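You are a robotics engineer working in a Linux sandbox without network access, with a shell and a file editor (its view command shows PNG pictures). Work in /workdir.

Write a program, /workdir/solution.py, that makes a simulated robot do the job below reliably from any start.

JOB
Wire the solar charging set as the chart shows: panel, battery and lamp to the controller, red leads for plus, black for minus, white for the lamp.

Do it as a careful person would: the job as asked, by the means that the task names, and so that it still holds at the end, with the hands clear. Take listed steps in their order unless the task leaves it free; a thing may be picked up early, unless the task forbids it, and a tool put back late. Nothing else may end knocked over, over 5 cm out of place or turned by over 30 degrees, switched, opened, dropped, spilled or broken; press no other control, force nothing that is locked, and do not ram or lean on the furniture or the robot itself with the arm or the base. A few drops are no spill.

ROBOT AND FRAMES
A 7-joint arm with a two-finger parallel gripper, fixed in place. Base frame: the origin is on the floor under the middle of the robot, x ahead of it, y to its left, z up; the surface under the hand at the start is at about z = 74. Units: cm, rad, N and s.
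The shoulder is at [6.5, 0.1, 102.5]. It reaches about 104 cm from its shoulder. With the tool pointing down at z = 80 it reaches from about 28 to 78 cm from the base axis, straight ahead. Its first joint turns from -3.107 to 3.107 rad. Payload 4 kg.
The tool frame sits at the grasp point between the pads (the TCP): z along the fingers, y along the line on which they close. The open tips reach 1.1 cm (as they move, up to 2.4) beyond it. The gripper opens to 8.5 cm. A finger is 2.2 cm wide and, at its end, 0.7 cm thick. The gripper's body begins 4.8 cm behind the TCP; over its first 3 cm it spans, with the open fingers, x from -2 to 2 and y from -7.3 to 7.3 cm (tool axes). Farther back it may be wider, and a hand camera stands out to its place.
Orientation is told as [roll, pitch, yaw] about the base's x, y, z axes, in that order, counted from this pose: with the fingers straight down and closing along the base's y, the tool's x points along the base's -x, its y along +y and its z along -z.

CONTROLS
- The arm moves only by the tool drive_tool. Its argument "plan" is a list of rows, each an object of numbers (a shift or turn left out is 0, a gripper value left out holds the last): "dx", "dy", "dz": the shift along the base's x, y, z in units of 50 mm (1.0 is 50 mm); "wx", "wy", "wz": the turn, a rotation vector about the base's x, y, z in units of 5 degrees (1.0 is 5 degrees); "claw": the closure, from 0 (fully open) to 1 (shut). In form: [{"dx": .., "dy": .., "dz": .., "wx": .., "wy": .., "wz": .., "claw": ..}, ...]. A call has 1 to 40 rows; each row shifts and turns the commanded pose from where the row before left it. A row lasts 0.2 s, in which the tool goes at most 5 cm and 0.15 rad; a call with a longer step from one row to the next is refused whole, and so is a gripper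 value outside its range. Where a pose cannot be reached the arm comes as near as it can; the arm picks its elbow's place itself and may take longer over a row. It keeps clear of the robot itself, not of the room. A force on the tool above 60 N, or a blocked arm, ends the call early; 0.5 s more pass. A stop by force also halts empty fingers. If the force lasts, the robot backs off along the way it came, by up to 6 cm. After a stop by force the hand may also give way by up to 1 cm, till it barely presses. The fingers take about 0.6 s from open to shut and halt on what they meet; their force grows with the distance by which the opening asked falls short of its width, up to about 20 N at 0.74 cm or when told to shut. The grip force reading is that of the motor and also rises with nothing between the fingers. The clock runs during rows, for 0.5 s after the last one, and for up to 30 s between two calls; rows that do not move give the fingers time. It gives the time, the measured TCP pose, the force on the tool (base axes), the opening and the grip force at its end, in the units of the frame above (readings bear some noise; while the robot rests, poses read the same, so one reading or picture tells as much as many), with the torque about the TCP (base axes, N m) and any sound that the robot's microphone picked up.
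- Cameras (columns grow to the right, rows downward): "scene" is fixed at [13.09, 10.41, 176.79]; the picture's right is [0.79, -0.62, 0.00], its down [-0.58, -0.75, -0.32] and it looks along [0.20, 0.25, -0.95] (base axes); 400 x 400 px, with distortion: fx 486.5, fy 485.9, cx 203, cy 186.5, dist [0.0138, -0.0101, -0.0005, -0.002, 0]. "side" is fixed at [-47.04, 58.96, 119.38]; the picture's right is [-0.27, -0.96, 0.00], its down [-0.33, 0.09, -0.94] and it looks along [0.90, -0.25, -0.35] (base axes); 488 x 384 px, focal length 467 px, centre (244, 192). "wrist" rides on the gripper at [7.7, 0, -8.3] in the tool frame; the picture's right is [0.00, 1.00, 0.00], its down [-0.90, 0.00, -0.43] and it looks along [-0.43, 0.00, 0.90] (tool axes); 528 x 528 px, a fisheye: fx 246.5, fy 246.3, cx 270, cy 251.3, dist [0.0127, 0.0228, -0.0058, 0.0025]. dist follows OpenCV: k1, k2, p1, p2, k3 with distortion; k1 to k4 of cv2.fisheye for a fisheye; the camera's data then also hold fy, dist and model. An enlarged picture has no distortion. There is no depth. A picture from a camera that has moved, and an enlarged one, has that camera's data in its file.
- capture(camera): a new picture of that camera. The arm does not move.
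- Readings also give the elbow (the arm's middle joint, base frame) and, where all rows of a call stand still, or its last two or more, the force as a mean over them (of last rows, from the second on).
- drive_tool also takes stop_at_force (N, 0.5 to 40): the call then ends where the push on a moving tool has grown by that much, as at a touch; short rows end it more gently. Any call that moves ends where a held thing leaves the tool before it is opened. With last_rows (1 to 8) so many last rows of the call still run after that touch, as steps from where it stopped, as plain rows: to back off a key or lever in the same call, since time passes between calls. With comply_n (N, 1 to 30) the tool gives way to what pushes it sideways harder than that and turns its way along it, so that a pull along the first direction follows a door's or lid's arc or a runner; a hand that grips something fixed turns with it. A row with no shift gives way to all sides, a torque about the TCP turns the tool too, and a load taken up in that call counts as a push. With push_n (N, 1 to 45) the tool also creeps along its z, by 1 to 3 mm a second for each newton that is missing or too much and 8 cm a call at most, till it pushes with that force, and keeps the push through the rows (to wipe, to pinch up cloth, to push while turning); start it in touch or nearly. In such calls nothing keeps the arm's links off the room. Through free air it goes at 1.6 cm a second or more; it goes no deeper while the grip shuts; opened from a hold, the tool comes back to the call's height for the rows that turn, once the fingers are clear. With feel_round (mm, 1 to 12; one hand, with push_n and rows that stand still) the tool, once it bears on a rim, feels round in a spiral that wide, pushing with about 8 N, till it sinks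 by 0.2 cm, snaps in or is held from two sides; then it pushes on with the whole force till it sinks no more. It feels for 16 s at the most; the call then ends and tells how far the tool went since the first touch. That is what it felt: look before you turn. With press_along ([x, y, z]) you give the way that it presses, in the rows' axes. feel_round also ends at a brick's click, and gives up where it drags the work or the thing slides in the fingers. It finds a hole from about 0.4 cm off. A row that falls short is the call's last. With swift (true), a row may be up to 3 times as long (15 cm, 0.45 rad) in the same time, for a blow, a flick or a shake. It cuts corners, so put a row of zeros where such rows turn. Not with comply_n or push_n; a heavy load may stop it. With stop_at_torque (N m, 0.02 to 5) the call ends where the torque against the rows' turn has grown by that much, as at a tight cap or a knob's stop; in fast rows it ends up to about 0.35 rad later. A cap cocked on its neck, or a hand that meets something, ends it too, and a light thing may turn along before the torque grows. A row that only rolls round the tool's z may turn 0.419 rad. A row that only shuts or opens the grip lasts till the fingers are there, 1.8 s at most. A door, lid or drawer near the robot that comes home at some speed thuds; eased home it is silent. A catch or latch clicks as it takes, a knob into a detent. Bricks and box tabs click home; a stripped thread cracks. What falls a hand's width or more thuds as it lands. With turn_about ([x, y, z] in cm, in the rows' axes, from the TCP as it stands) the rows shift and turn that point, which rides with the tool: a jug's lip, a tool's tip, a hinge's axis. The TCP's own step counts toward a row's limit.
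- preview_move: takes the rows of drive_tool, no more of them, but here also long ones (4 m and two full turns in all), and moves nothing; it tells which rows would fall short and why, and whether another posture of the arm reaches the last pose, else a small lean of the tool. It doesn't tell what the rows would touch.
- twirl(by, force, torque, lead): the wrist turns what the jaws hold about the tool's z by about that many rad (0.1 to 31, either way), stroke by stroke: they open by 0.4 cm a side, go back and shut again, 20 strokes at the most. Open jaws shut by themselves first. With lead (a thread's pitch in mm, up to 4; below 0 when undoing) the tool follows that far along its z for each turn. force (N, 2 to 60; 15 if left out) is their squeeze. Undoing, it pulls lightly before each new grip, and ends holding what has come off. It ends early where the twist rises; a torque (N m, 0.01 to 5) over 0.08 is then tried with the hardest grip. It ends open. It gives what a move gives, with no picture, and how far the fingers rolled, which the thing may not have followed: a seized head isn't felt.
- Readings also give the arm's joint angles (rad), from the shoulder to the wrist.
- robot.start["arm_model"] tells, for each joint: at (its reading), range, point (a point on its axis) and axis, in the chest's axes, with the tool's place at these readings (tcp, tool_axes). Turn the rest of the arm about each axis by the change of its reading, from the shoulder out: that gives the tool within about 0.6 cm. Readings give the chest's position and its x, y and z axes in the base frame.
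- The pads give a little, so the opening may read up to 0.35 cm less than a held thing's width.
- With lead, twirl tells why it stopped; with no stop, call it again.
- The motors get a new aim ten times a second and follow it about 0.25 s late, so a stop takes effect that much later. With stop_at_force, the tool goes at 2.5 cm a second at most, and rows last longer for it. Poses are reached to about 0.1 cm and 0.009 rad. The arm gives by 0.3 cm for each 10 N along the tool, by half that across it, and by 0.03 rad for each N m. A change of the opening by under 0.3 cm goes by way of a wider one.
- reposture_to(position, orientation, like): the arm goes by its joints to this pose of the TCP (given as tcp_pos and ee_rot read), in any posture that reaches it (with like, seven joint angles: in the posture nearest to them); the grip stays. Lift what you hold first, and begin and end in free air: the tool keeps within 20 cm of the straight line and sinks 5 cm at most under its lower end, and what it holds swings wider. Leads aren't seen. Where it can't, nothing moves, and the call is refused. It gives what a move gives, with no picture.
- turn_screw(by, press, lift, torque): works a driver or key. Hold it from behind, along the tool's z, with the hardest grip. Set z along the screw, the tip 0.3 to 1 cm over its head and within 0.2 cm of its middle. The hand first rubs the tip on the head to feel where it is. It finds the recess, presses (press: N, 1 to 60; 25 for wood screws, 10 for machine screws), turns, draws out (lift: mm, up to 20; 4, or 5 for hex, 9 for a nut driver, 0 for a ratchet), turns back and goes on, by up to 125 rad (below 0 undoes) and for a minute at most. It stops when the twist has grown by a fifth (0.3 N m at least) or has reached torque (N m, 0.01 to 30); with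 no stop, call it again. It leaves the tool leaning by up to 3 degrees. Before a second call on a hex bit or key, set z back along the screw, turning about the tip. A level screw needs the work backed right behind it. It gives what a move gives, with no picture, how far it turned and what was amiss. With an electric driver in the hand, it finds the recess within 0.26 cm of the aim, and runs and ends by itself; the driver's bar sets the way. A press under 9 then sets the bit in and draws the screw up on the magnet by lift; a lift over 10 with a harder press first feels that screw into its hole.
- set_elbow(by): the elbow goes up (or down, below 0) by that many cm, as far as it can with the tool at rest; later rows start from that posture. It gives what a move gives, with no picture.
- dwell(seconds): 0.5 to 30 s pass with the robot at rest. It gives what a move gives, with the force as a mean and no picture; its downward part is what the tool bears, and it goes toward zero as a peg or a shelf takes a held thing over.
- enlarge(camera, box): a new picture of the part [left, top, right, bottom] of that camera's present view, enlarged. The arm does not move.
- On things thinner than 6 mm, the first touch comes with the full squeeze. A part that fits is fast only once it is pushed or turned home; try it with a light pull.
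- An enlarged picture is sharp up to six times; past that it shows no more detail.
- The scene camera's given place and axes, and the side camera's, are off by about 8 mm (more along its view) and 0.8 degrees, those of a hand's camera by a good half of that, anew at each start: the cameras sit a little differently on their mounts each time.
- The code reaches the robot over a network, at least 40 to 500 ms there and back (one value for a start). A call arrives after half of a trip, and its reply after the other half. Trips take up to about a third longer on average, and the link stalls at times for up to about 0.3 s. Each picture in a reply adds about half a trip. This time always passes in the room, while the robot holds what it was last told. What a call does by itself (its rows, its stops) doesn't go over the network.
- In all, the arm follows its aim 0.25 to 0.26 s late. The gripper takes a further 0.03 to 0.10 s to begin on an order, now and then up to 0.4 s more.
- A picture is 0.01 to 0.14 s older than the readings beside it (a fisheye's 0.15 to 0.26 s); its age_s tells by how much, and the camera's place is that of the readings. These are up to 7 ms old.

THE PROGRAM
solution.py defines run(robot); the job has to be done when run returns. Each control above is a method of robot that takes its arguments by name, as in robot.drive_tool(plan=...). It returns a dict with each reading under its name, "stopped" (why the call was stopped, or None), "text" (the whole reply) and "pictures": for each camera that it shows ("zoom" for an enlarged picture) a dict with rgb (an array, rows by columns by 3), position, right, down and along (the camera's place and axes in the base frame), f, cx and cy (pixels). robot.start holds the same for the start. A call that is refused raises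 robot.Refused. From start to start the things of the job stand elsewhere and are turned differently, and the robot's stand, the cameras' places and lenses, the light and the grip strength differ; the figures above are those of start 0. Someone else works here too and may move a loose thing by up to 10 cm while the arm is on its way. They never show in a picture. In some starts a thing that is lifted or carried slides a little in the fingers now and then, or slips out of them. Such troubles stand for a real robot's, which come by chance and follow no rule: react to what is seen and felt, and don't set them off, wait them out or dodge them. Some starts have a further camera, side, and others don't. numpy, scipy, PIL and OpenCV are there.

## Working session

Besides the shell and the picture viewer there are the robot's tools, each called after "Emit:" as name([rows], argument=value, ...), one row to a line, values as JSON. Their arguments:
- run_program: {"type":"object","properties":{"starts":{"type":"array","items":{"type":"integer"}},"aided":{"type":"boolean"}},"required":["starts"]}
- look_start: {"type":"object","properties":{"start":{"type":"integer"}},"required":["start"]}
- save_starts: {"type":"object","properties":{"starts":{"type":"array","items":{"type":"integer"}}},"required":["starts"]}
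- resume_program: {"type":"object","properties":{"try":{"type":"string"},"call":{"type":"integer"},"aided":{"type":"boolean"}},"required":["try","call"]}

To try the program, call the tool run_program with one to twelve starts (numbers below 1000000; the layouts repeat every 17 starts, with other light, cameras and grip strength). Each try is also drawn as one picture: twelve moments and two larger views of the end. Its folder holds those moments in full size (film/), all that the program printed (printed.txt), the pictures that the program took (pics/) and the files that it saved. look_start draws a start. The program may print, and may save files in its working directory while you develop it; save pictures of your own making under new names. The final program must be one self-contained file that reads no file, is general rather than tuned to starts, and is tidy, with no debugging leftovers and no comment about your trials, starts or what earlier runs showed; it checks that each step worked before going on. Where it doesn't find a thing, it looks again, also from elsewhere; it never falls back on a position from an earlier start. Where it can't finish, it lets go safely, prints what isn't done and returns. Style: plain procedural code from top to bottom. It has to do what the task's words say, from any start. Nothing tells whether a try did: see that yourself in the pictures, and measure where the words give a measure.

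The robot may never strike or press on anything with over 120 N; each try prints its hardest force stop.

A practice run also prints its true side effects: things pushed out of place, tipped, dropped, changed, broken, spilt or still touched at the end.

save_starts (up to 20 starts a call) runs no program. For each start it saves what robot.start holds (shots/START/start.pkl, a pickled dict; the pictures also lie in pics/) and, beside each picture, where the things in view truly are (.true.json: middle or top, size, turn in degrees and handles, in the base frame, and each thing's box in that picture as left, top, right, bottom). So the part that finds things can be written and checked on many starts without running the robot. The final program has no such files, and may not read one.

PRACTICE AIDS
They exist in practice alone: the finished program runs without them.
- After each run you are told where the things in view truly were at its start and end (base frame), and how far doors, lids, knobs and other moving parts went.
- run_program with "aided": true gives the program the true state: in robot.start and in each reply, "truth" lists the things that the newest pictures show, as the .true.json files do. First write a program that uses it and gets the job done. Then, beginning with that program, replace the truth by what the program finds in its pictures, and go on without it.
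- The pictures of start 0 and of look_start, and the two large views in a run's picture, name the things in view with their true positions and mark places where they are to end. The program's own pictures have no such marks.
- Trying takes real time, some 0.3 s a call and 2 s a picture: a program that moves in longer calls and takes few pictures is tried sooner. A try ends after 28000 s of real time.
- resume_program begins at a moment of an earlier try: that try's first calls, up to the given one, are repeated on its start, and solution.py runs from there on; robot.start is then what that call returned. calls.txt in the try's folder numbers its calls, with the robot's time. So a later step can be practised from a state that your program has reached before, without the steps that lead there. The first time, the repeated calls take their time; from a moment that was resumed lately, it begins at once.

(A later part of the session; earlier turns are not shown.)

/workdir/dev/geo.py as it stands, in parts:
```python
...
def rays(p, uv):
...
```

```bash
cd /workdir; cat > dev/base.py <<'EOF'
import numpy as np, cv2, pickle
from scipy.spatial.transform import Rotation as Rot
R0 = np.diag([-1.0, 1.0, -1.0])
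def pose_of(r):
    return np.array(r['tcp_pos'], float), Rot.from_euler('xyz', r['ee_rot']).as_matrix() @ R0
def hand(yaw, lean, roll=0):
    return Rot.from_euler('xyz', np.radians([roll, -lean, yaw])).as_matrix() @ R0
def rows_to(p0, Ra, p1, Rb, step=4.0, turn=0.12, claw=None):
    w = Rot.from_matrix(Rb @ Ra.T).as_rotvec(); d = np.asarray(p1) - p0
    n = max(1, int(np.ceil(max(np.linalg.norm(d) / step, np.linalg.norm(w) / turn))))
    row = dict(zip(['dx','dy','dz','wx','wy','wz'], map(float, np.r_[d / 5, np.degrees(w) / 5] / n)))
    if claw is not None: row['claw'] = claw
    return [dict(row) for _ in range(n)]
LOG = []
def go(robot, r, p, R, claw=None, step=4.0, **kw):
    p0, Ra = pose_of(r)
    r = robot.drive_tool(plan=rows_to(p0, Ra, p, R, claw=claw, step=step), **kw)
    p1, Rb = pose_of(r)
    print('go', np.round(p, 2), 'err', np.round(p1 - p, 2), np.round(Rot.from_matrix(Rb @ R.T).as_rotvec(), 3), r['stopped'], 'F', r['contact_force'], r['opening'], r['joint angles'], list(r.get('pictures', {})))
    return r
def keep(r):
    LOG.append(r); return r
def dump():
    pickle.dump(LOG, open('log.pkl', 'wb'))
EOF
cat dev/base.py > solution.py; cat >> solution.py <<'EOF'
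def run(robot):
    r = robot.start
    n = np.array([1, 1, 0]) / 2**.5; t = np.array([1, -1, 0]) / 2**.5; c = np.array([37.9, 47.3, 0]); z = np.array([0, 0, 1.0])
    r = go(robot, r, c + 5*t - 14*n + 100*z, hand(45, 0))
    print(r['text'])
    x = keep(robot.capture(camera='wrist')); print(x['text']); print({k: v for k, v in x['pictures']['wrist'].items() if k != 'rgb'})
    x = keep(robot.enlarge(camera='wrist', box=[140, 100, 400, 360])); print(x['text']); print({k: (v if k != 'rgb' else v.shape) for k, v in x['pictures']['zoom'].items()})
    for s in (-16, 0, 16, 26):
        r = go(robot, r, c + s*t - 6*n + 88*z, hand(45, 15))
        keep(robot.capture(camera='wrist'))
        x = keep(robot.enlarge(camera='wrist', box=[180, 130, 360, 310]))
        print({k: (v if k != 'rgb' else v.shape) for k, v in x['pictures']['zoom'].items()})
    keep(robot.capture(camera='scene'))
    x = keep(robot.enlarge(camera='scene', box=[60, 60, 360, 300]))
    print({k: (v if k != 'rgb' else v.shape) for k, v in x['pictures']['zoom'].items()})
    dump()
EOF
```

```text
(no output)
```

Emit:
run_program(starts=[0])

```text
start 0: the program ran to its end; ended at 15 s after 17 calls; force stops 0; side effects: none; picture: runs/002_start0/film.png
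truly, at the start (base frame, cm): red patch lead middle [11.8, 46.9, 74.3]; red lead plug middle [17.9, 55.7, 74.6], turned -53.0 degrees; red lead plug middle [21.9, 50.3, 74.6], turned -53.0 degrees; black patch lead middle [25.7, 33.3, 74.3]; black lead plug middle [32.2, 41.8, 74.6], turned -56.0 degrees; black lead plug middle [36.0, 36.2, 74.6], turned -56.0 degrees; white patch lead middle [28.9, 28.8, 74.3]; white lead plug middle [34.6, 39.2, 74.6], turned -45.0 degrees; white lead plug middle [39.3, 34.4, 74.6], turned -45.0 degrees; black patch lead middle [39.5, 19.4, 74.4]; black lead plug middle [42.0, 29.7, 74.6], turned -31.0 degrees; black lead plug middle [47.7, 26.3, 74.6], turned -35.0 degrees; red patch lead middle [46.3, 16.9, 74.3]; red lead plug middle [53.8, 24.6, 74.6], turned -62.0 degrees; red lead plug middle [56.8, 18.5, 74.6], turned -63.0 degrees; red lamp block middle [-2.5, 54.2, 76.3], turned -45.0 degrees
truly, at the end (base frame, cm): red patch lead middle [11.8, 46.9, 74.3]; red lead plug middle [17.9, 55.7, 74.6], turned -53.0 degrees; red lead plug middle [21.9, 50.3, 74.6], turned -53.0 degrees; black patch lead middle [25.7, 33.3, 74.3]; black lead plug middle [32.2, 41.8, 74.6], turned -56.0 degrees; black lead plug middle [36.0, 36.2, 74.6], turned -56.0 degrees; white patch lead middle [28.9, 28.8, 74.3]; white lead plug middle [34.6, 39.2, 74.6], turned -45.0 degrees; white lead plug middle [39.3, 34.4, 74.6], turned -45.0 degrees; black patch lead middle [39.5, 19.4, 74.4]; black lead plug middle [42.0, 29.7, 74.6], turned -31.0 degrees; black lead plug middle [47.7, 26.3, 74.6], turned -35.0 degrees; red patch lead middle [46.3, 16.9, 74.3]; red lead plug middle [53.8, 24.6, 74.6], turned -62.0 degrees; red lead plug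 middle [56.8, 18.5, 74.6], turned -63.0 degrees; wiring chart middle [48.2, 66.0, 87.3], turned -48.0 degrees
, 0.0, 1.0]]
taken
{'position': array([ 25.95,  28.52, 108.1 ]), 'right': array([-0.7079,  0.7063,  0.0037]), 'down': array([0.6381, 0.6372, 0.4323]), 'along': array([ 0.303 ,  0.3084, -0.9017]), 'f': 246.5, 'cx': 270.0, 'cy': 251.3, 'fy': 246.3, 'dist': array([ 0.0127,  0.0228, -0.0058,  0.0025]), 'model': 'fisheye', 'age_s': 0.226}
1.61 times; it has an f, cx and cy of its own
{'position': array([ 26.05,  28.44, 108.08]), 'right': array([-0.7076,  0.7066,  0.0036]), 'down': array([0.6382, 0.637 , 0.4323]), 'along': array([ 0.3032,  0.3082, -0.9017]), 'f': 396.2, 'cx': 263.8, 'cy': 314.6, 'age_s': 0.217, 'rgb': (528, 528, 3)}
go [22.34 54.37 88.  ] err [ 0.11 -0.42  0.  ] [-0.006 -0.006  0.001] None F [-0.6, -0.2, -0.2] 8.54 [1.203, 0.637, -0.237, 1.587, 0.431, 0.761, 2.26] []
{'position': array([15.62, 47.08, 93.92]), 'right': array([-0.7089,  0.7053, -0.0055]), 'down': array([0.5344, 0.5421, 0.6485]), 'along': array([ 0.4604,  0.4567, -0.7612]), 'f': 636.7, 'cx': 263.8, 'cy': 361.2, 'age_s': 0.243, 'rgb': (528, 528, 3)}
go [33.66 43.06 88.  ] err [-0.16  0.19  0.04] [ 0.004  0.003 -0.002] None F [-0.8, 0.0, -0.2] 8.54 [0.833, 0.531, -0.297, 1.803, 0.387, 0.606, 2.557] []
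{'position': array([26.69, 36.45, 93.99]), 'right': array([-0.7055,  0.7087,  0.0057]), 'down': array([0.5427, 0.5351, 0.6474]), 'along': array([ 0.4557,  0.4598, -0.7622]), 'f': 636.7, 'cx': 263.8, 'cy': 361.2, 'age_s': 0.24, 'rgb': (528, 528, 3)}
go [44.97 31.74 88.  ] err [-0.   0.3  0.2] [ 0.004  0.006 -0.002] None F [-0.3, -0.1, 0.4] 8.54 [0.286, 0.557, -0.546, 1.826, 0.457, 0.607, 2.85] []
{'position': array([38.21, 25.19, 94.17]), 'right': array([-0.7056,  0.7085,  0.0061]), 'down': array([0.5428, 0.535 , 0.6475]), 'along': array([ 0.4554,  0.4602, -0.7621]), 'f': 636.7, 'cx': 263.8, 'cy': 361.2, 'age_s': 0.238, 'rgb': (528, 528, 3)}
go [52.04 24.67 88.  ] err [ 0.07 -0.07 -0.01] [-0.003 -0.003  0.001] None F [-0.4, -0.4, 0.5] 8.54 [-0.098, 0.696, -0.846, 1.751, 0.7, 0.728, 2.88] []
{'position': array([45.3 , 17.81, 93.98]), 'right': array([-0.7076,  0.7066, -0.0042]), 'down': array([0.5361, 0.5408, 0.6482]), 'along': array([ 0.4602,  0.4565, -0.7614]), 'f': 636.7, 'cx': 263.8, 'cy': 361.2, 'age_s': 0.233, 'rgb': (528, 528, 3)}
{'position': array([ 13.09,  10.41, 176.79]), 'right': array([ 0.7869, -0.6171,  0.    ]), 'down': array([-0.5847, -0.7456, -0.3196]), 'along': array([ 0.1972,  0.2515, -0.9476]), 'f': 649.3, 'cx': 190.2, 'cy': 208.5, 'age_s': 0.102, 'rgb': (400, 400, 3)}
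```

```bash
cd /workdir; ls -R runs/002_start0; cat runs/002_start0/printed.txt | head -30; cat runs/002_start0/calls.txt
```

```text
runs/002_start0:
calls.txt
film
film.png
log.pkl
pics
printed.txt
solution.py

runs/002_start0/film:
00_0s.png
01_0s.png
02_6s.png
03_6s.png
04_6s.png
05_11s.png
06_11s.png
07_15s.png
08_15s.png
09_15s.png
10_15s.png
11_15s.png

runs/002_start0/pics:
000_scene.json
000_scene.png
000_side.json
000_side.png
000_wrist.json
000_wrist.png
002_wrist.json
002_wrist.png
003_zoom.json
003_zoom.png
006_wrist.json
006_wrist.png
007_zoom.json
007_zoom.png
009_wrist.json
009_wrist.png
010_zoom.json
010_zoom.png
013_wrist.json
013_wrist.png
014_zoom.json
014_zoom.png
016_wrist.json
016_wrist.png
017_zoom.json
017_zoom.png
018_scene.json
018_scene.png
019_zoom.json
019_zoom.png
go [ 31.54  33.86 100.  ] err [-0.06  0.14 -0.17] [0.005 0.002 0.002] None F [0.7, -0.4, 0.5] 8.54 [0.658, 0.346, -0.363, 1.621, 0.126, 1.196, 2.882] []
time_s: 2.5
tcp_pos: [31.48, 34.0, 99.83]
ee_rot: [0.005, -0.002, 0.787]
contact_force: [0.7, -0.4, 0.5]
wrist_torque: [-0.03, 0.01, 0.02]
opening: 8.54
grip_force: 0.0
joint angles: [0.658, 0.346, -0.363, 1.621, 0.126, 1.196, 2.882]
elbow: [17.76, 7.93, 142.14]
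joints allow a turn about the tool's z of: [6.283, -0.175]
chest position: [0.0, -0.0, 102.47]
chest axes: [[1.0, -0.0001, 0.0], [0.0001, 1.0, 0.0], [0.0, 0.0, 1.0]]
taken
{'position': array([ 25.95,  28.52, 108.1 ]), 'right': array([-0.7079,  0.7063,  0.0037]), 'down': array([0.6381, 0.6372, 0.4323]), 'along': array([ 0.303 ,  0.3084, -0.9017]), 'f': 246.5, 'cx': 270.0, 'cy': 251.3, 'fy': 246.3, 'dist': array([ 0.0127,  0.0228, -0.0058,  0.0025]), 'model': 'fisheye', 'age_s': 0.226}
1.61 times; it has an f, cx and cy of its own
{'position': array([ 26.05,  28.44, 108.08]), 'right': array([-0.7076,  0.7066,  0.0036]), 'down': array([0.6382, 0.637 , 0.4323]), 'along': array([ 0.3032,  0.3082, -0.9017]), 'f': 396.2, 'cx': 263.8, 'cy': 314.6, 'age_s': 0.217, 'rgb': (528, 528, 3)}
go [22.34 54.37 88.  ] err [ 0.11 -0.42  0.  ] [-0.006 -0.006  0.001] None F [-0.6, -0.2, -0.2] 8.54 [1.203, 0.637, -0.237, 1.587, 0.431, 0.761, 2.26] []
{'position': array([15.62, 47.08, 93.92]), 'right': array([-0.7089,  0.7053, -0.0055]), 'down': array([0.5344, 0.5421, 0.6485]), 'along': array([ 0.4604,  0.4567, -0.7612]), 'f': 636.7, 'cx': 263.8, 'cy': 361.2, 'age_s': 0.243, 'rgb': (528, 528, 3)}
go [33.66 43.06 88.  ] err [-0.16  0.19  0.04] [ 0.004  0.003 -0.002] None F [-0.8, 0.0, -0.2] 8.54 [0.833, 0.531, -0.297, 1.803, 0.387, 0.606, 2.557] []
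{'position': array([26.69, 36.45, 93.99]), 'right': array([-0.7055,  0.7087,  0.0057]), 'down': array([0.5427, 0.5351, 0.6474]), 'along': array([ 0.4557,  0.4598, -0.7622]), 'f': 636.7, 'cx': 263.8, 'cy': 361.2, 'age_s': 0.24, 'rgb': (528, 528, 3)}
go [44.97 31.74 88.  ] err [-0.   0.3  0.2] [ 0.004  0.006 -0.002] None F [-0.3, -0.1, 0.4] 8.54 [0.286, 0.557, -0.546, 1.826, 0.457, 0.607, 2.85] []
{'position': array([38.21, 25.19, 94.17]), 'right': array([-0.7056,  0.7085,  0.0061]), 'down': array([0.5428, 0.535 , 0.6475]), 'along': array([ 0.4554,  0.4602, -0.7621]), 'f': 636.7, 'cx': 263.8, 'cy': 361.2, 'age_s': 0.238, 'rgb': (528, 528, 3)}
go [52.04 24.67 88.  ] err [ 0.07 -0.07 -0.01] [-0.003 -0.003  0.001] None F [-0.4, -0.4, 0.5] 8.54 [-0.098, 0.696, -0.846, 1.751, 0.7, 0.728, 2.88] []
{'position': array([45.3 , 17.81, 93.98]), 'right': array([-0.7076,  0.7066, -0.0042]), 'down': array([0.5361, 0.5408, 0.6482]), 'along': array([ 0.4602,  0.4565, -0.7614]), 'f': 636.7, 'cx': 263.8, 'cy': 361.2, 'age_s': 0.233, 'rgb': (528, 528, 3)}
{'position': array([ 13.09,  10.41, 176.79]), 'right': array([ 0.7869, -0.6171,  0.    ]), 'down': array([-0.5847, -0.7456, -0.3196]), 'along': array([ 0.1972,  0.2515, -0.9476]), 'f': 649.3, 'cx': 190.2, 'cy': 208.5, 'age_s': 0.102, 'rgb': (400, 400, 3)}
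1 2.5 s drive_tool
2 2.8 s capture
3 3.2 s enlarge
4 5.6 s drive_tool
5 5.9 s capture
6 6.4 s enlarge
7 8.3 s drive_tool
8 8.6 s capture
9 9.1 s enlarge
10 11.1 s drive_tool
11 11.4 s capture
12 11.8 s enlarge
13 13.5 s drive_tool
14 13.8 s capture
15 14.2 s enlarge
16 14.7 s capture
17 15.2 s enlarge
```

View /workdir/runs/002_start0/film.png

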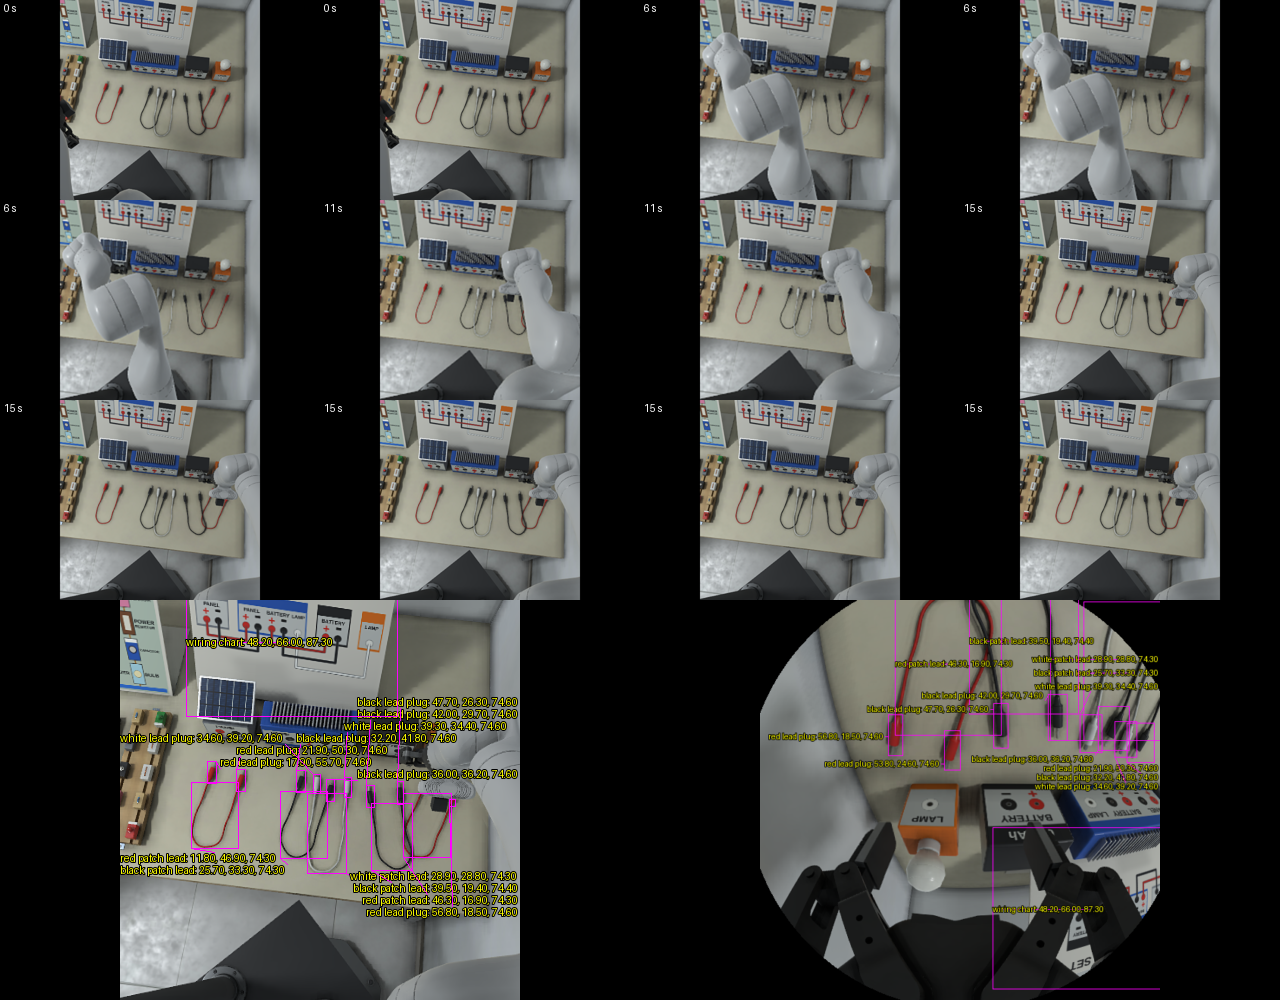

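```bash
cd /workdir; cat > dev/mont.py <<'EOF'
import sys, cv2, numpy as np
# mont.py out cols scale rot files...
out, cols, sc, rot = sys.argv[1], int(sys.argv[2]), float(sys.argv[3]), int(sys.argv[4])
ims = []
for f in sys.argv[5:]:
    im = cv2.imread(f)
    if rot: im = im[::-1, ::-1]
    im = cv2.resize(im, None, fx=sc, fy=sc, interpolation=cv2.INTER_CUBIC if sc > 1 else cv2.INTER_AREA)
    cv2.putText(im, '/'.join(f.split('/')[-3:]).replace('/pics', '').replace('.png', ''), (3, 14), 0, 0.45, (0, 255, 255), 1)
    ims.append(im)
h = max(i.shape[0] for i in ims); w = max(i.shape[1] for i in ims)
rows = -(-len(ims) // cols)
a = np.zeros((rows * h, cols * w, 3), np.uint8)
for k, im in enumerate(ims):
    a[k // cols * h:k // cols * h + im.shape[0], k % cols * w:k % cols * w + im.shape[1]] = im
cv2.imwrite(out, a)
EOF
P=runs/002_start0/pics; python3 dev/mont.py view/a.png 3 1 1 $P/002_wrist.png $P/003_zoom.png $P/006_wrist.png $P/009_wrist.png $P/013_wrist.png $P/016_wrist.png
```

```text
(no output)
```

View /workdir/view/a.png

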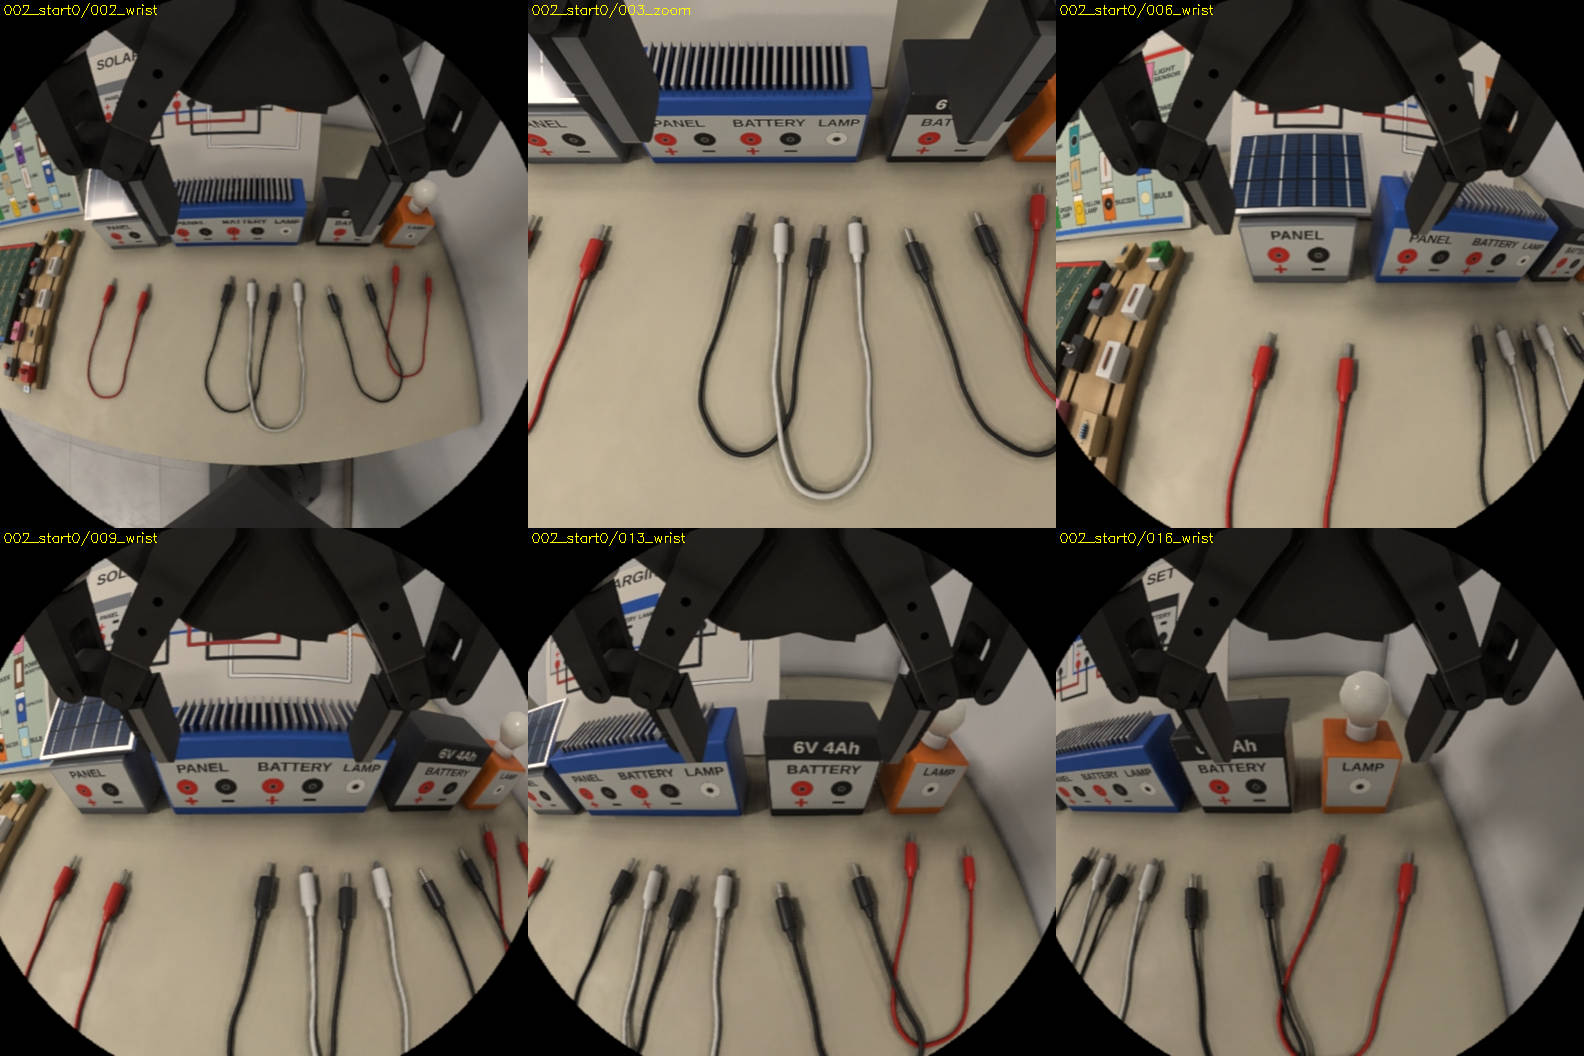

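```bash
cd /workdir; P=runs/002_start0/pics; python3 dev/mont.py view/a.png 2 1.5 1 $P/007_zoom.png $P/010_zoom.png $P/014_zoom.png $P/017_zoom.png
```

```text
(no output)
```

View /workdir/view/a.png

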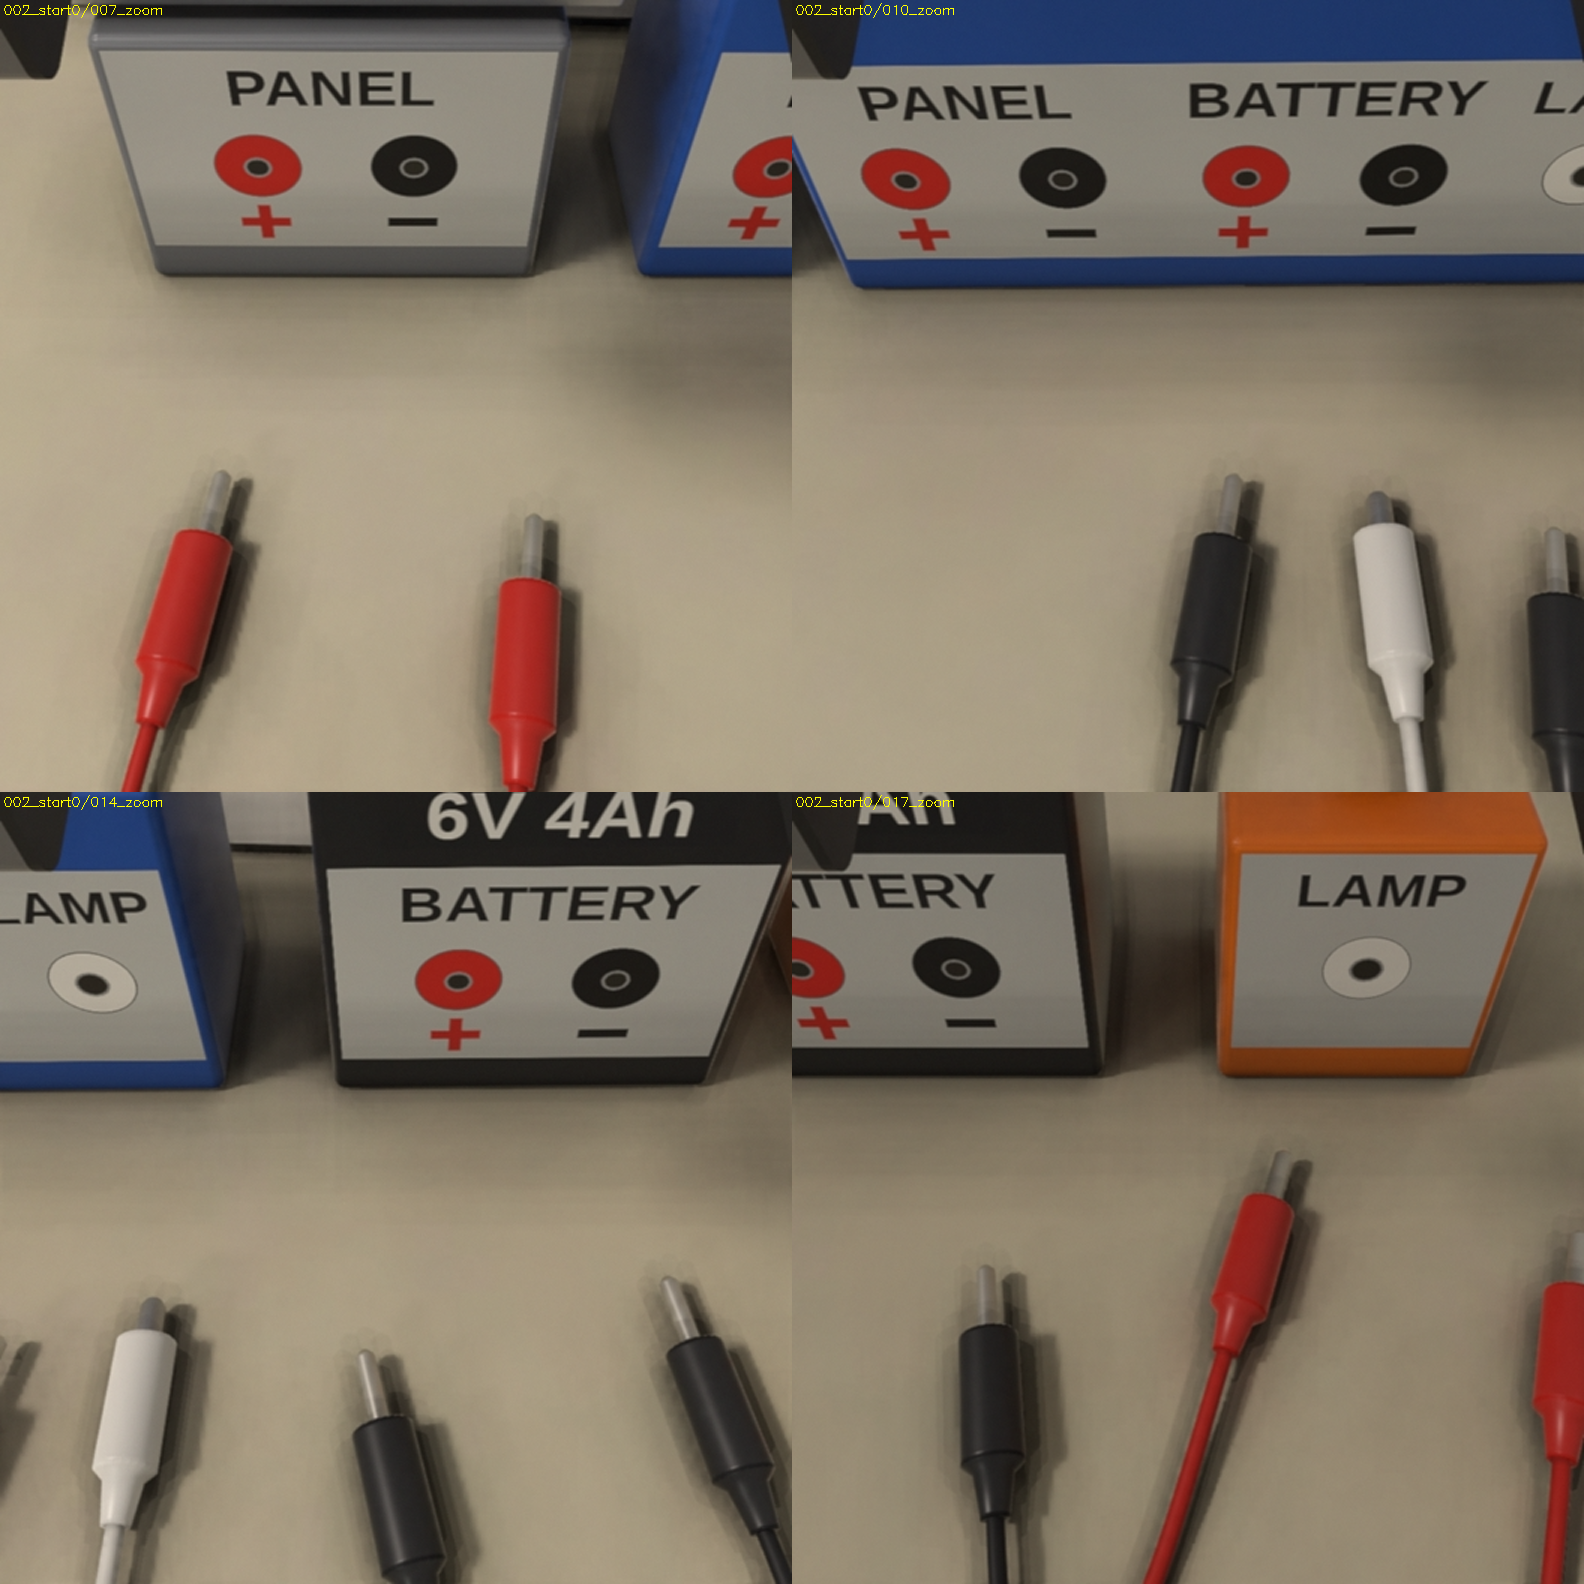

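```bash
cd /workdir; cat > dev/tri0.py <<'EOF'
import sys; sys.path.insert(0,'dev')
from geo import *
import pickle
L=pickle.load(open('runs/002_start0/log.pkl','rb'))
pics=[list(r['pictures'].values())[0] for r in L]
for r,p in zip(L,pics): print(r.get('tcp_pos'), p['position'], list(r.keys()))
def uv(x,y,s=1.0): return [527-((x+.5)/s-.5),527-((y+.5)/s-.5)]
def tri(obs):
    A=np.zeros((3,3));b=np.zeros(3)
    for p,q in obs:
        d=rays(p,[q])[0]; M=np.eye(3)-np.outer(d,d); A+=M; b+=M@p['position']
    return np.linalg.solve(A,b)
Z=[pics[3],pics[5],pics[7],pics[9]]; z0=pics[1]
S={'cp+':[(Z[0],uv(777,169,1.5)),(Z[1],uv(905-792,180,1.5)),(z0,uv(666-528,140))],
'cp-':[(Z[1],uv(1062-792,179,1.5)),(z0,uv(704-528,139))],
'cb+':[(Z[1],uv(1246-792,178,1.5)),(z0,uv(752-528,139))],
'cb-':[(Z[1],uv(1404-792,176,1.5)),(z0,uv(790-528,139))],
'cl':[(Z[1],uv(1581-792,176,1.5)),(Z[2],uv(92,984-792,1.5)),(z0,uv(836-528,139))],
'b+':[(Z[2],uv(458,981-792,1.5)),(Z[3],uv(801-792,970-792,1.5)),(z0,uv(929-528,138))],
'b-':[(Z[2],uv(616,979-792,1.5)),(Z[3],uv(956-792,968-792,1.5))],
'p-':[(Z[0],uv(414,167,1.5)),(z0,uv(573-528,141))],
'p+':[(Z[0],uv(258,167,1.5)),(pics[4],uv(84,790-528))],
'l':[(Z[3],uv(1366-792,969-792,1.5)),(pics[6],uv(930-528,790-528))]}
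n = np.array([1, 1, 0]) / 2**.5; t = np.array([1, -1, 0]) / 2**.5
for k,o in S.items():
    X=tri(o); print(k,X.round(2), (X@t).round(2), (X@n).round(2))
EOF
python3 dev/tri0.py
```

```text
None [ 25.95  28.52 108.1 ] ['stopped', 'text', 'taken', 'pictures']
None [ 26.05  28.44 108.08] ['stopped', 'text', '1.61 times; it has an f, cx and cy of its own', 'pictures']
None [15.62 47.1  93.94] ['stopped', 'text', 'taken', 'pictures']
None [15.62 47.08 93.92] ['stopped', 'text', '2.58 times; it has an f, cx and cy of its own', 'pictures']
None [26.69 36.45 94.  ] ['stopped', 'text', 'taken', 'pictures']
None [26.69 36.45 93.99] ['stopped', 'text', '2.58 times; it has an f, cx and cy of its own', 'pictures']
None [38.23 25.17 94.18] ['stopped', 'text', 'taken', 'pictures']
None [38.21 25.19 94.17] ['stopped', 'text', '2.58 times; it has an f, cx and cy of its own', 'pictures']
None [45.3  17.81 93.98] ['stopped', 'text', 'taken', 'pictures']
None [45.3  17.81 93.98] ['stopped', 'text', '2.58 times; it has an f, cx and cy of its own', 'pictures']
None [ 13.09  10.41 176.79] ['stopped', 'text', 'taken', 'pictures']
None [ 13.09  10.41 176.79] ['stopped', 'text', '1.33 times; it has an f, cx and cy of its own', 'pictures']
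cp+ [33.08 51.96 78.31] -13.35 60.13
cp- [35.89 49.97 77.69] -9.95 60.71
cb+ [39.14 46.94 77.49] -5.52 60.87
cb- [41.35 44.05 78.09] -1.91 60.38
cl [44.11 41.02 78.25] 2.19 60.19
b+ [50.03 34.97 78.39] 10.65 60.11
b- [52.51 32.43 78.39] 14.2 60.06
p- [27.09 57.85 78.35] -21.75 60.06
p+ [24.57 60.46 78.24] -25.38 60.13
l [59.07 25.73 78.43] 23.57 59.97
```

```bash
cd /workdir; cat dev/base.py > solution.py; cat >> solution.py <<'EOF'
def run(robot):
    r = robot.start
    n = np.array([1, 1, 0]) / 2**.5; t = np.array([1, -1, 0]) / 2**.5; z = np.array([0, 0, 1.0])
    def W(a, b, h): return a*t + (60.1+b)*n + h*z
    try:
        r = robot.reposture_to(position=list(W(-3, -14, 105)), orientation=[0, 0, 0.785], like=[0.82, 0.35, 0.3, 1.6, 2.7, -1.2, 0])
        print(r['text'])
    except robot.Refused as e:
        print('refused', e)
        return
    for a, b, h, yaw, lean in [(-3,-14,100,45,0), (-25,-6,88,45,15), (-25,-12,82,10,15), (-25,-12,82,80,15), (0,-22,82,45,15), (0,-22,82,0,15), (24,-12,82,90,15), (24,-12,82,0,15), (24,-5,82,45,15)]:
        r = go(robot, r, W(a, b, h), hand(yaw, lean)); print(r['elbow'])
    for k in range(3):
        r = robot.drive_tool(plan=[{'dx': 0}] * 2); print(r['tcp_pos'], r['ee_rot'])
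    for k in range(6):
        r = robot.drive_tool(plan=[{'dx': 0.01}, {}, {}]); print(r['tcp_pos'], r['ee_rot'])
    r = robot.dwell(seconds=1); print(r['text'])
EOF
```

```text
(no output)
```

Emit:
run_program(starts=[0])

```text
start 0: the program ran to its end; ended at 52 s after 20 calls; force stops 0; side effects: none; picture: runs/003_start0/film.png
truly, at the start (base frame, cm): red patch lead middle [11.8, 46.9, 74.3]; red lead plug middle [17.9, 55.7, 74.6], turned -53.0 degrees; red lead plug middle [21.9, 50.3, 74.6], turned -53.0 degrees; black patch lead middle [25.7, 33.3, 74.3]; black lead plug middle [32.2, 41.8, 74.6], turned -56.0 degrees; black lead plug middle [36.0, 36.2, 74.6], turned -56.0 degrees; white patch lead middle [28.9, 28.8, 74.3]; white lead plug middle [34.6, 39.2, 74.6], turned -45.0 degrees; white lead plug middle [39.3, 34.4, 74.6], turned -45.0 degrees; black patch lead middle [39.5, 19.4, 74.4]; black lead plug middle [42.0, 29.7, 74.6], turned -31.0 degrees; black lead plug middle [47.7, 26.3, 74.6], turned -35.0 degrees; red patch lead middle [46.3, 16.9, 74.3]; red lead plug middle [53.8, 24.6, 74.6], turned -62.0 degrees; red lead plug middle [56.8, 18.5, 74.6], turned -63.0 degrees; red lamp block middle [-2.5, 54.2, 76.3], turned -45.0 degrees
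truly, at the end (base frame, cm): red patch lead middle [11.8, 46.9, 74.3]; red lead plug middle [17.9, 55.7, 74.6], turned -53.0 degrees; red lead plug middle [21.9, 50.3, 74.6], turned -53.0 degrees; black patch lead middle [25.7, 33.3, 74.3]; black lead plug middle [32.2, 41.8, 74.6], turned -56.0 degrees; black lead plug middle [36.0, 36.2, 74.6], turned -56.0 degrees; white patch lead middle [28.9, 28.8, 74.3]; white lead plug middle [34.6, 39.2, 74.6], turned -45.0 degrees; white lead plug middle [39.3, 34.4, 74.6], turned -45.0 degrees; black patch lead middle [39.5, 19.4, 74.4]; black lead plug middle [42.0, 29.7, 74.6], turned -31.0 degrees; black lead plug middle [47.7, 26.3, 74.6], turned -35.0 degrees; red patch lead middle [46.3, 16.9, 74.3]; red lead plug middle [53.8, 24.6, 74.6], turned -62.0 degrees; red lead plug middle [56.8, 18.5, 74.6], turned -63.0 degrees; wiring chart middle [48.2, 66.0, 87.3], turned -48.0 degrees
10.93, 142.84]
chest position: [0.0, -0.0, 102.47]
chest axes: [[1.0, 0.0, 0.0], [0.0, 1.0, 0.0], [0.0, 0.0, 1.0]]
go [ 30.48  34.72 100.  ] err [-0.03  0.13 -0.07] [ 0.001 -0.001 -0.001] None F [0.4, 0.5, -0.7] 8.54 [1.192, 0.323, 0.319, 1.634, 3.035, -1.199, -0.068] []
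[11.62, 12.59, 142.2]
go [20.58 55.93 88.  ] err [ 0.15 -0.46 -0.15] [-0.005 -0.002  0.002] None F [1.0, 0.0, 0.3] 8.54 [1.789, 0.712, 0.667, 1.567, 2.733, -0.782, -0.248] []
[0.33, 27.4, 134.09]
go [16.33 51.69 82.  ] err [-0.05  0.28  0.22] [ 0.007 -0.    -0.004] None F [-0.5, -0.3, -0.8] 8.54 [2.03, 0.871, 0.876, 1.637, 2.606, -0.82, -0.871] []
[-7.71, 29.46, 129.18]
go [16.33 51.69 82.  ] err [-0.12 -0.03  0.04] [ 0.002 -0.007  0.003] None F [-0.3, -0.3, -0.1] 8.54 [1.602, 0.646, 0.335, 1.841, 2.663, -0.456, 0.45] []
[6.03, 25.48, 135.91]
go [26.94 26.94 82.  ] err [ 0.09 -0.15 -0.03] [0.005 0.005 0.003] None F [0.2, -0.1, -0.6] 8.54 [1.127, 0.384, 0.248, 2.429, 2.429, -0.103, 0.579] []
[13.25, 14.15, 141.22]
go [26.94 26.94 82.  ] err [-0.12  0.26  0.02] [-0.004  0.002 -0.005] None F [0.6, 1.0, 0.5] 8.54 [1.852, 0.602, 1.005, 2.32, 2.389, -0.417, -0.291] []
[-0.11, 23.56, 136.88]
go [50.98 17.04 82.  ] err [-0.03 -0.07 -0.11] [-0.004  0.004 -0.003] None F [-0.8, 0.3, -0.4] 8.54 [0.194, 0.656, -0.007, 1.784, 2.745, -0.693, 1.676] []
[31.0, 4.42, 135.83]
go [50.98 17.04 82.  ] err [ 0.14 -0.02  0.11] [ 0.003 -0.    -0.001] None F [0.1, -0.2, 0.6] 8.54 [0.897, 0.651, 0.682, 1.977, 2.435, -0.473, 0.236] []
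[22.78, 19.47, 135.97]
go [55.93 21.99 82.  ] err [-0.16  0.01  0.  ] [-0.003 -0.004  0.005] None F [0.0, 0.6, -0.4] 8.54 [0.543, 0.679, 0.288, 1.756, 2.569, -0.553, 0.916] []
[28.83, 13.49, 135.08]
[55.77, 22.0, 81.99] [-0.005, -0.263, 0.792]
[55.77, 22.0, 81.99] [-0.005, -0.263, 0.792]
[55.77, 22.0, 81.99] [-0.005, -0.263, 0.792]
[55.9, 22.0, 81.98] [-0.005, -0.263, 0.792]
[55.99, 21.94, 82.0] [-0.005, -0.263, 0.792]
[56.03, 22.02, 81.97] [-0.005, -0.263, 0.792]
[56.12, 21.96, 81.99] [-0.005, -0.263, 0.792]
[56.12, 21.96, 82.0] [-0.005, -0.263, 0.792]
[56.25, 21.98, 81.98] [-0.005, -0.263, 0.792]
time_s: 52.0
tcp_pos: [56.26, 21.99, 81.99]
ee_rot: [-0.005, -0.263, 0.792]
contact_force: [0.6, -0.9, -0.1]
mean force: [0.03, 0.05, -0.15]
wrist_torque: [0.0, 0.02, 0.04]
opening: 8.54
grip_force: 0.0
joint angles: [0.541, 0.688, 0.29, 1.74, 2.571, -0.564, 0.916]
elbow: [29.28, 13.18, 134.8]
chest position: [0.0, -0.0, 102.47]
chest axes: [[1.0, 0.0, 0.0], [0.0, 1.0, 0.0], [0.0, 0.0, 1.0]]
```

```bash
cd /workdir; head -20 runs/003_start0/printed.txt; cat runs/003_start0/calls.txt
```

```text
time_s: 14.3
tcp_pos: [30.48, 34.7, 104.99]
ee_rot: [0.0, 0.003, 0.784]
contact_force: [0.7, -0.4, 0.6]
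wrist_torque: [-0.03, 0.01, 0.02]
opening: 8.54
grip_force: 0.0
joint angles: [1.197, 0.288, 0.328, 1.513, 3.047, -1.358, -0.079]
elbow: [11.26, 10.93, 142.84]
chest position: [0.0, -0.0, 102.47]
chest axes: [[1.0, 0.0, 0.0], [0.0, 1.0, 0.0], [0.0, 0.0, 1.0]]
go [ 30.48  34.72 100.  ] err [-0.03  0.13 -0.07] [ 0.001 -0.001 -0.001] None F [0.4, 0.5, -0.7] 8.54 [1.192, 0.323, 0.319, 1.634, 3.035, -1.199, -0.068] []
[11.62, 12.59, 142.2]
go [20.58 55.93 88.  ] err [ 0.15 -0.46 -0.15] [-0.005 -0.002  0.002] None F [1.0, 0.0, 0.3] 8.54 [1.789, 0.712, 0.667, 1.567, 2.733, -0.782, -0.248] []
[0.33, 27.4, 134.09]
go [16.33 51.69 82.  ] err [-0.05  0.28  0.22] [ 0.007 -0.    -0.004] None F [-0.5, -0.3, -0.8] 8.54 [2.03, 0.871, 0.876, 1.637, 2.606, -0.82, -0.871] []
[-7.71, 29.46, 129.18]
go [16.33 51.69 82.  ] err [-0.12 -0.03  0.04] [ 0.002 -0.007  0.003] None F [-0.3, -0.3, -0.1] 8.54 [1.602, 0.646, 0.335, 1.841, 2.663, -0.456, 0.45] []
[6.03, 25.48, 135.91]
go [26.94 26.94 82.  ] err [ 0.09 -0.15 -0.03] [0.005 0.005 0.003] None F [0.2, -0.1, -0.6] 8.54 [1.127, 0.384, 0.248, 2.429, 2.429, -0.103, 0.579] []
1 14.3 s reposture_to
2 15.6 s drive_tool
3 17.8 s drive_tool
4 19.8 s drive_tool
5 22.8 s drive_tool
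6 25.0 s drive_tool
7 27.2 s drive_tool
8 31.6 s drive_tool
9 35.2 s drive_tool
10 38.1 s drive_tool
11 39.3 s drive_tool
12 40.5 s drive_tool
13 41.8 s drive_tool
14 43.1 s drive_tool
15 44.6 s drive_tool
16 46.0 s drive_tool
17 47.4 s drive_tool
18 48.8 s drive_tool
19 50.2 s drive_tool
20 52.0 s dwell
```

View /workdir/runs/003_start0/film.png

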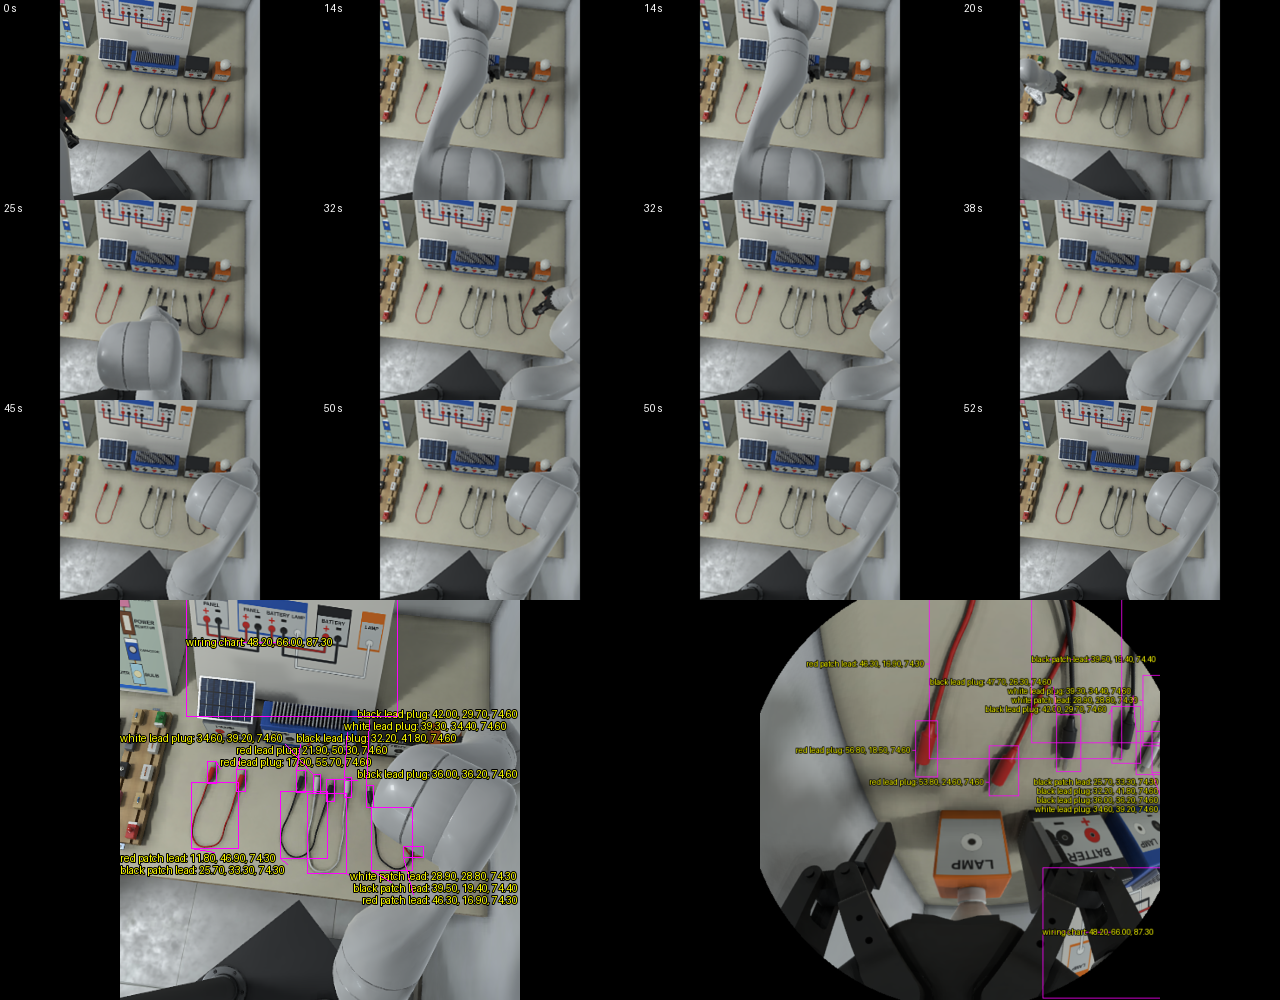

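```bash
cd /workdir; cat > dev/base.py <<'EOF'
import numpy as np, cv2, pickle
from scipy.spatial.transform import Rotation as Rot
R0 = np.diag([-1.0, 1.0, -1.0])
S = {}
def pose_of(r):
    return np.array(r['tcp_pos'], float), Rot.from_euler('xyz', r['ee_rot']).as_matrix() @ R0
def hand(yaw, lean, roll=0):
    return Rot.from_euler('xyz', np.radians([roll, -lean, yaw])).as_matrix() @ R0
def rows_to(p0, Ra, p1, Rb, step=4.0, turn=0.12, claw=None):
    w = Rot.from_matrix(Rb @ Ra.T).as_rotvec(); d = np.asarray(p1) - p0
    n = max(1, int(np.ceil(max(np.linalg.norm(d) / step, np.linalg.norm(w) / turn))))
    row = dict(zip(['dx','dy','dz','wx','wy','wz'], map(float, np.r_[d / 5, np.degrees(w) / 5] / n)))
    if claw is not None: row['claw'] = claw
    return [dict(row) for _ in range(n)]
LOG = []
def sync(r): S['p'], S['R'] = pose_of(r)
def go(robot, p, R=None, claw=None, step=4.0, rest=2, **kw):
    R = S['R'] if R is None else R
    r = robot.drive_tool(plan=rows_to(S['p'], S['R'], p, R, claw=claw, step=step) + [{}] * rest, **kw)
    p1, Rb = pose_of(r)
    print('go', np.round(p, 2), 'err', np.round(p1 - p, 2), np.round(Rot.from_matrix(Rb @ R.T).as_rotvec(), 3), r['stopped'], 'F', r.get('mean force', r['contact_force']), r['wrist_torque'], r['opening'], r['grip_force'], [k for k in r if 'sound' in k or 'hear' in k])
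    S['p'], S['R'] = np.array(p, float), R
    if r['stopped']: sync(r); print(r['text'])
    return r
def keep(r):
    LOG.append(r); return r
def dump():
    pickle.dump(LOG, open('log.pkl', 'wb'))
EOF
cat dev/base.py > solution.py; cat >> solution.py <<'EOF'
def run(robot):
    r = robot.start
    n = np.array([1, 1, 0]) / 2**.5; t = np.array([1, -1, 0]) / 2**.5; z = np.array([0, 0, 1.0])
    def W(a, b, h): return a*t + (60.1+b)*n + h*z
    r = robot.reposture_to(position=list(W(-3, -14, 105)), orientation=[0, 0, 0.785], like=[0.82, 0.35, 0.3, 1.6, 2.7, -1.2, 0]); sync(r)
    c = np.array([17.9, 55.7, 74.6]); yaw = 37; u = np.array([np.cos(np.radians(yaw)), np.sin(np.radians(yaw)), 0])
    R = hand(yaw, 15)
    g = c - 0.7*u - 2.1/np.cos(np.radians(15))*R[:, 2]
    go(robot, g + 8*z, R, claw=0.68)
    keep(robot.capture(camera='wrist'))
    go(robot, g + 1*z, R)
    keep(robot.enlarge(camera='wrist', box=[200, 250, 340, 390]))
    r = go(robot, g - 1*z, R, step=0.2, stop_at_force=4)
    go(robot, S['p'] + 0.15*z, R)
    r = go(robot, S['p'], R, claw=1)
    print(r['text'])
    keep(robot.enlarge(camera='wrist', box=[200, 250, 340, 390]))
    keep(robot.enlarge(camera='side', box=[110, 270, 210, 350]))
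    go(robot, S['p'] + 3.7*z, R)
    keep(robot.enlarge(camera='wrist', box=[200, 250, 340, 390]))
    keep(robot.enlarge(camera='side', box=[110, 250, 210, 330]))
    R = hand(45, 15)
    g = W(-25.38, 0, 78.3) - (2.6+0.7)*n - 2.1/np.cos(np.radians(15))*R[:, 2]
    go(robot, g - 1.5*n, R)
    keep(robot.capture(camera='wrist'))
    keep(robot.enlarge(camera='wrist', box=[200, 250, 340, 390]))
    keep(robot.enlarge(camera='side', box=[90, 220, 210, 320]))
    r = go(robot, g + 1.6*n, R, step=0.2, stop_at_force=4)
    keep(robot.enlarge(camera='wrist', box=[200, 250, 340, 390]))
    keep(robot.enlarge(camera='side', box=[90, 220, 210, 320]))
    r = robot.drive_tool(plan=[{}]*3, push_n=15, feel_round=5, press_along=list(n)); print(r['text']); sync(r)
    print((S['p'] - g) @ t, (S['p'] - g) @ n, (S['p'] - g) @ z)
    keep(robot.enlarge(camera='wrist', box=[200, 250, 340, 390]))
    keep(robot.enlarge(camera='side', box=[90, 220, 210, 320]))
    dump()
EOF
```

```text
(no output)
```

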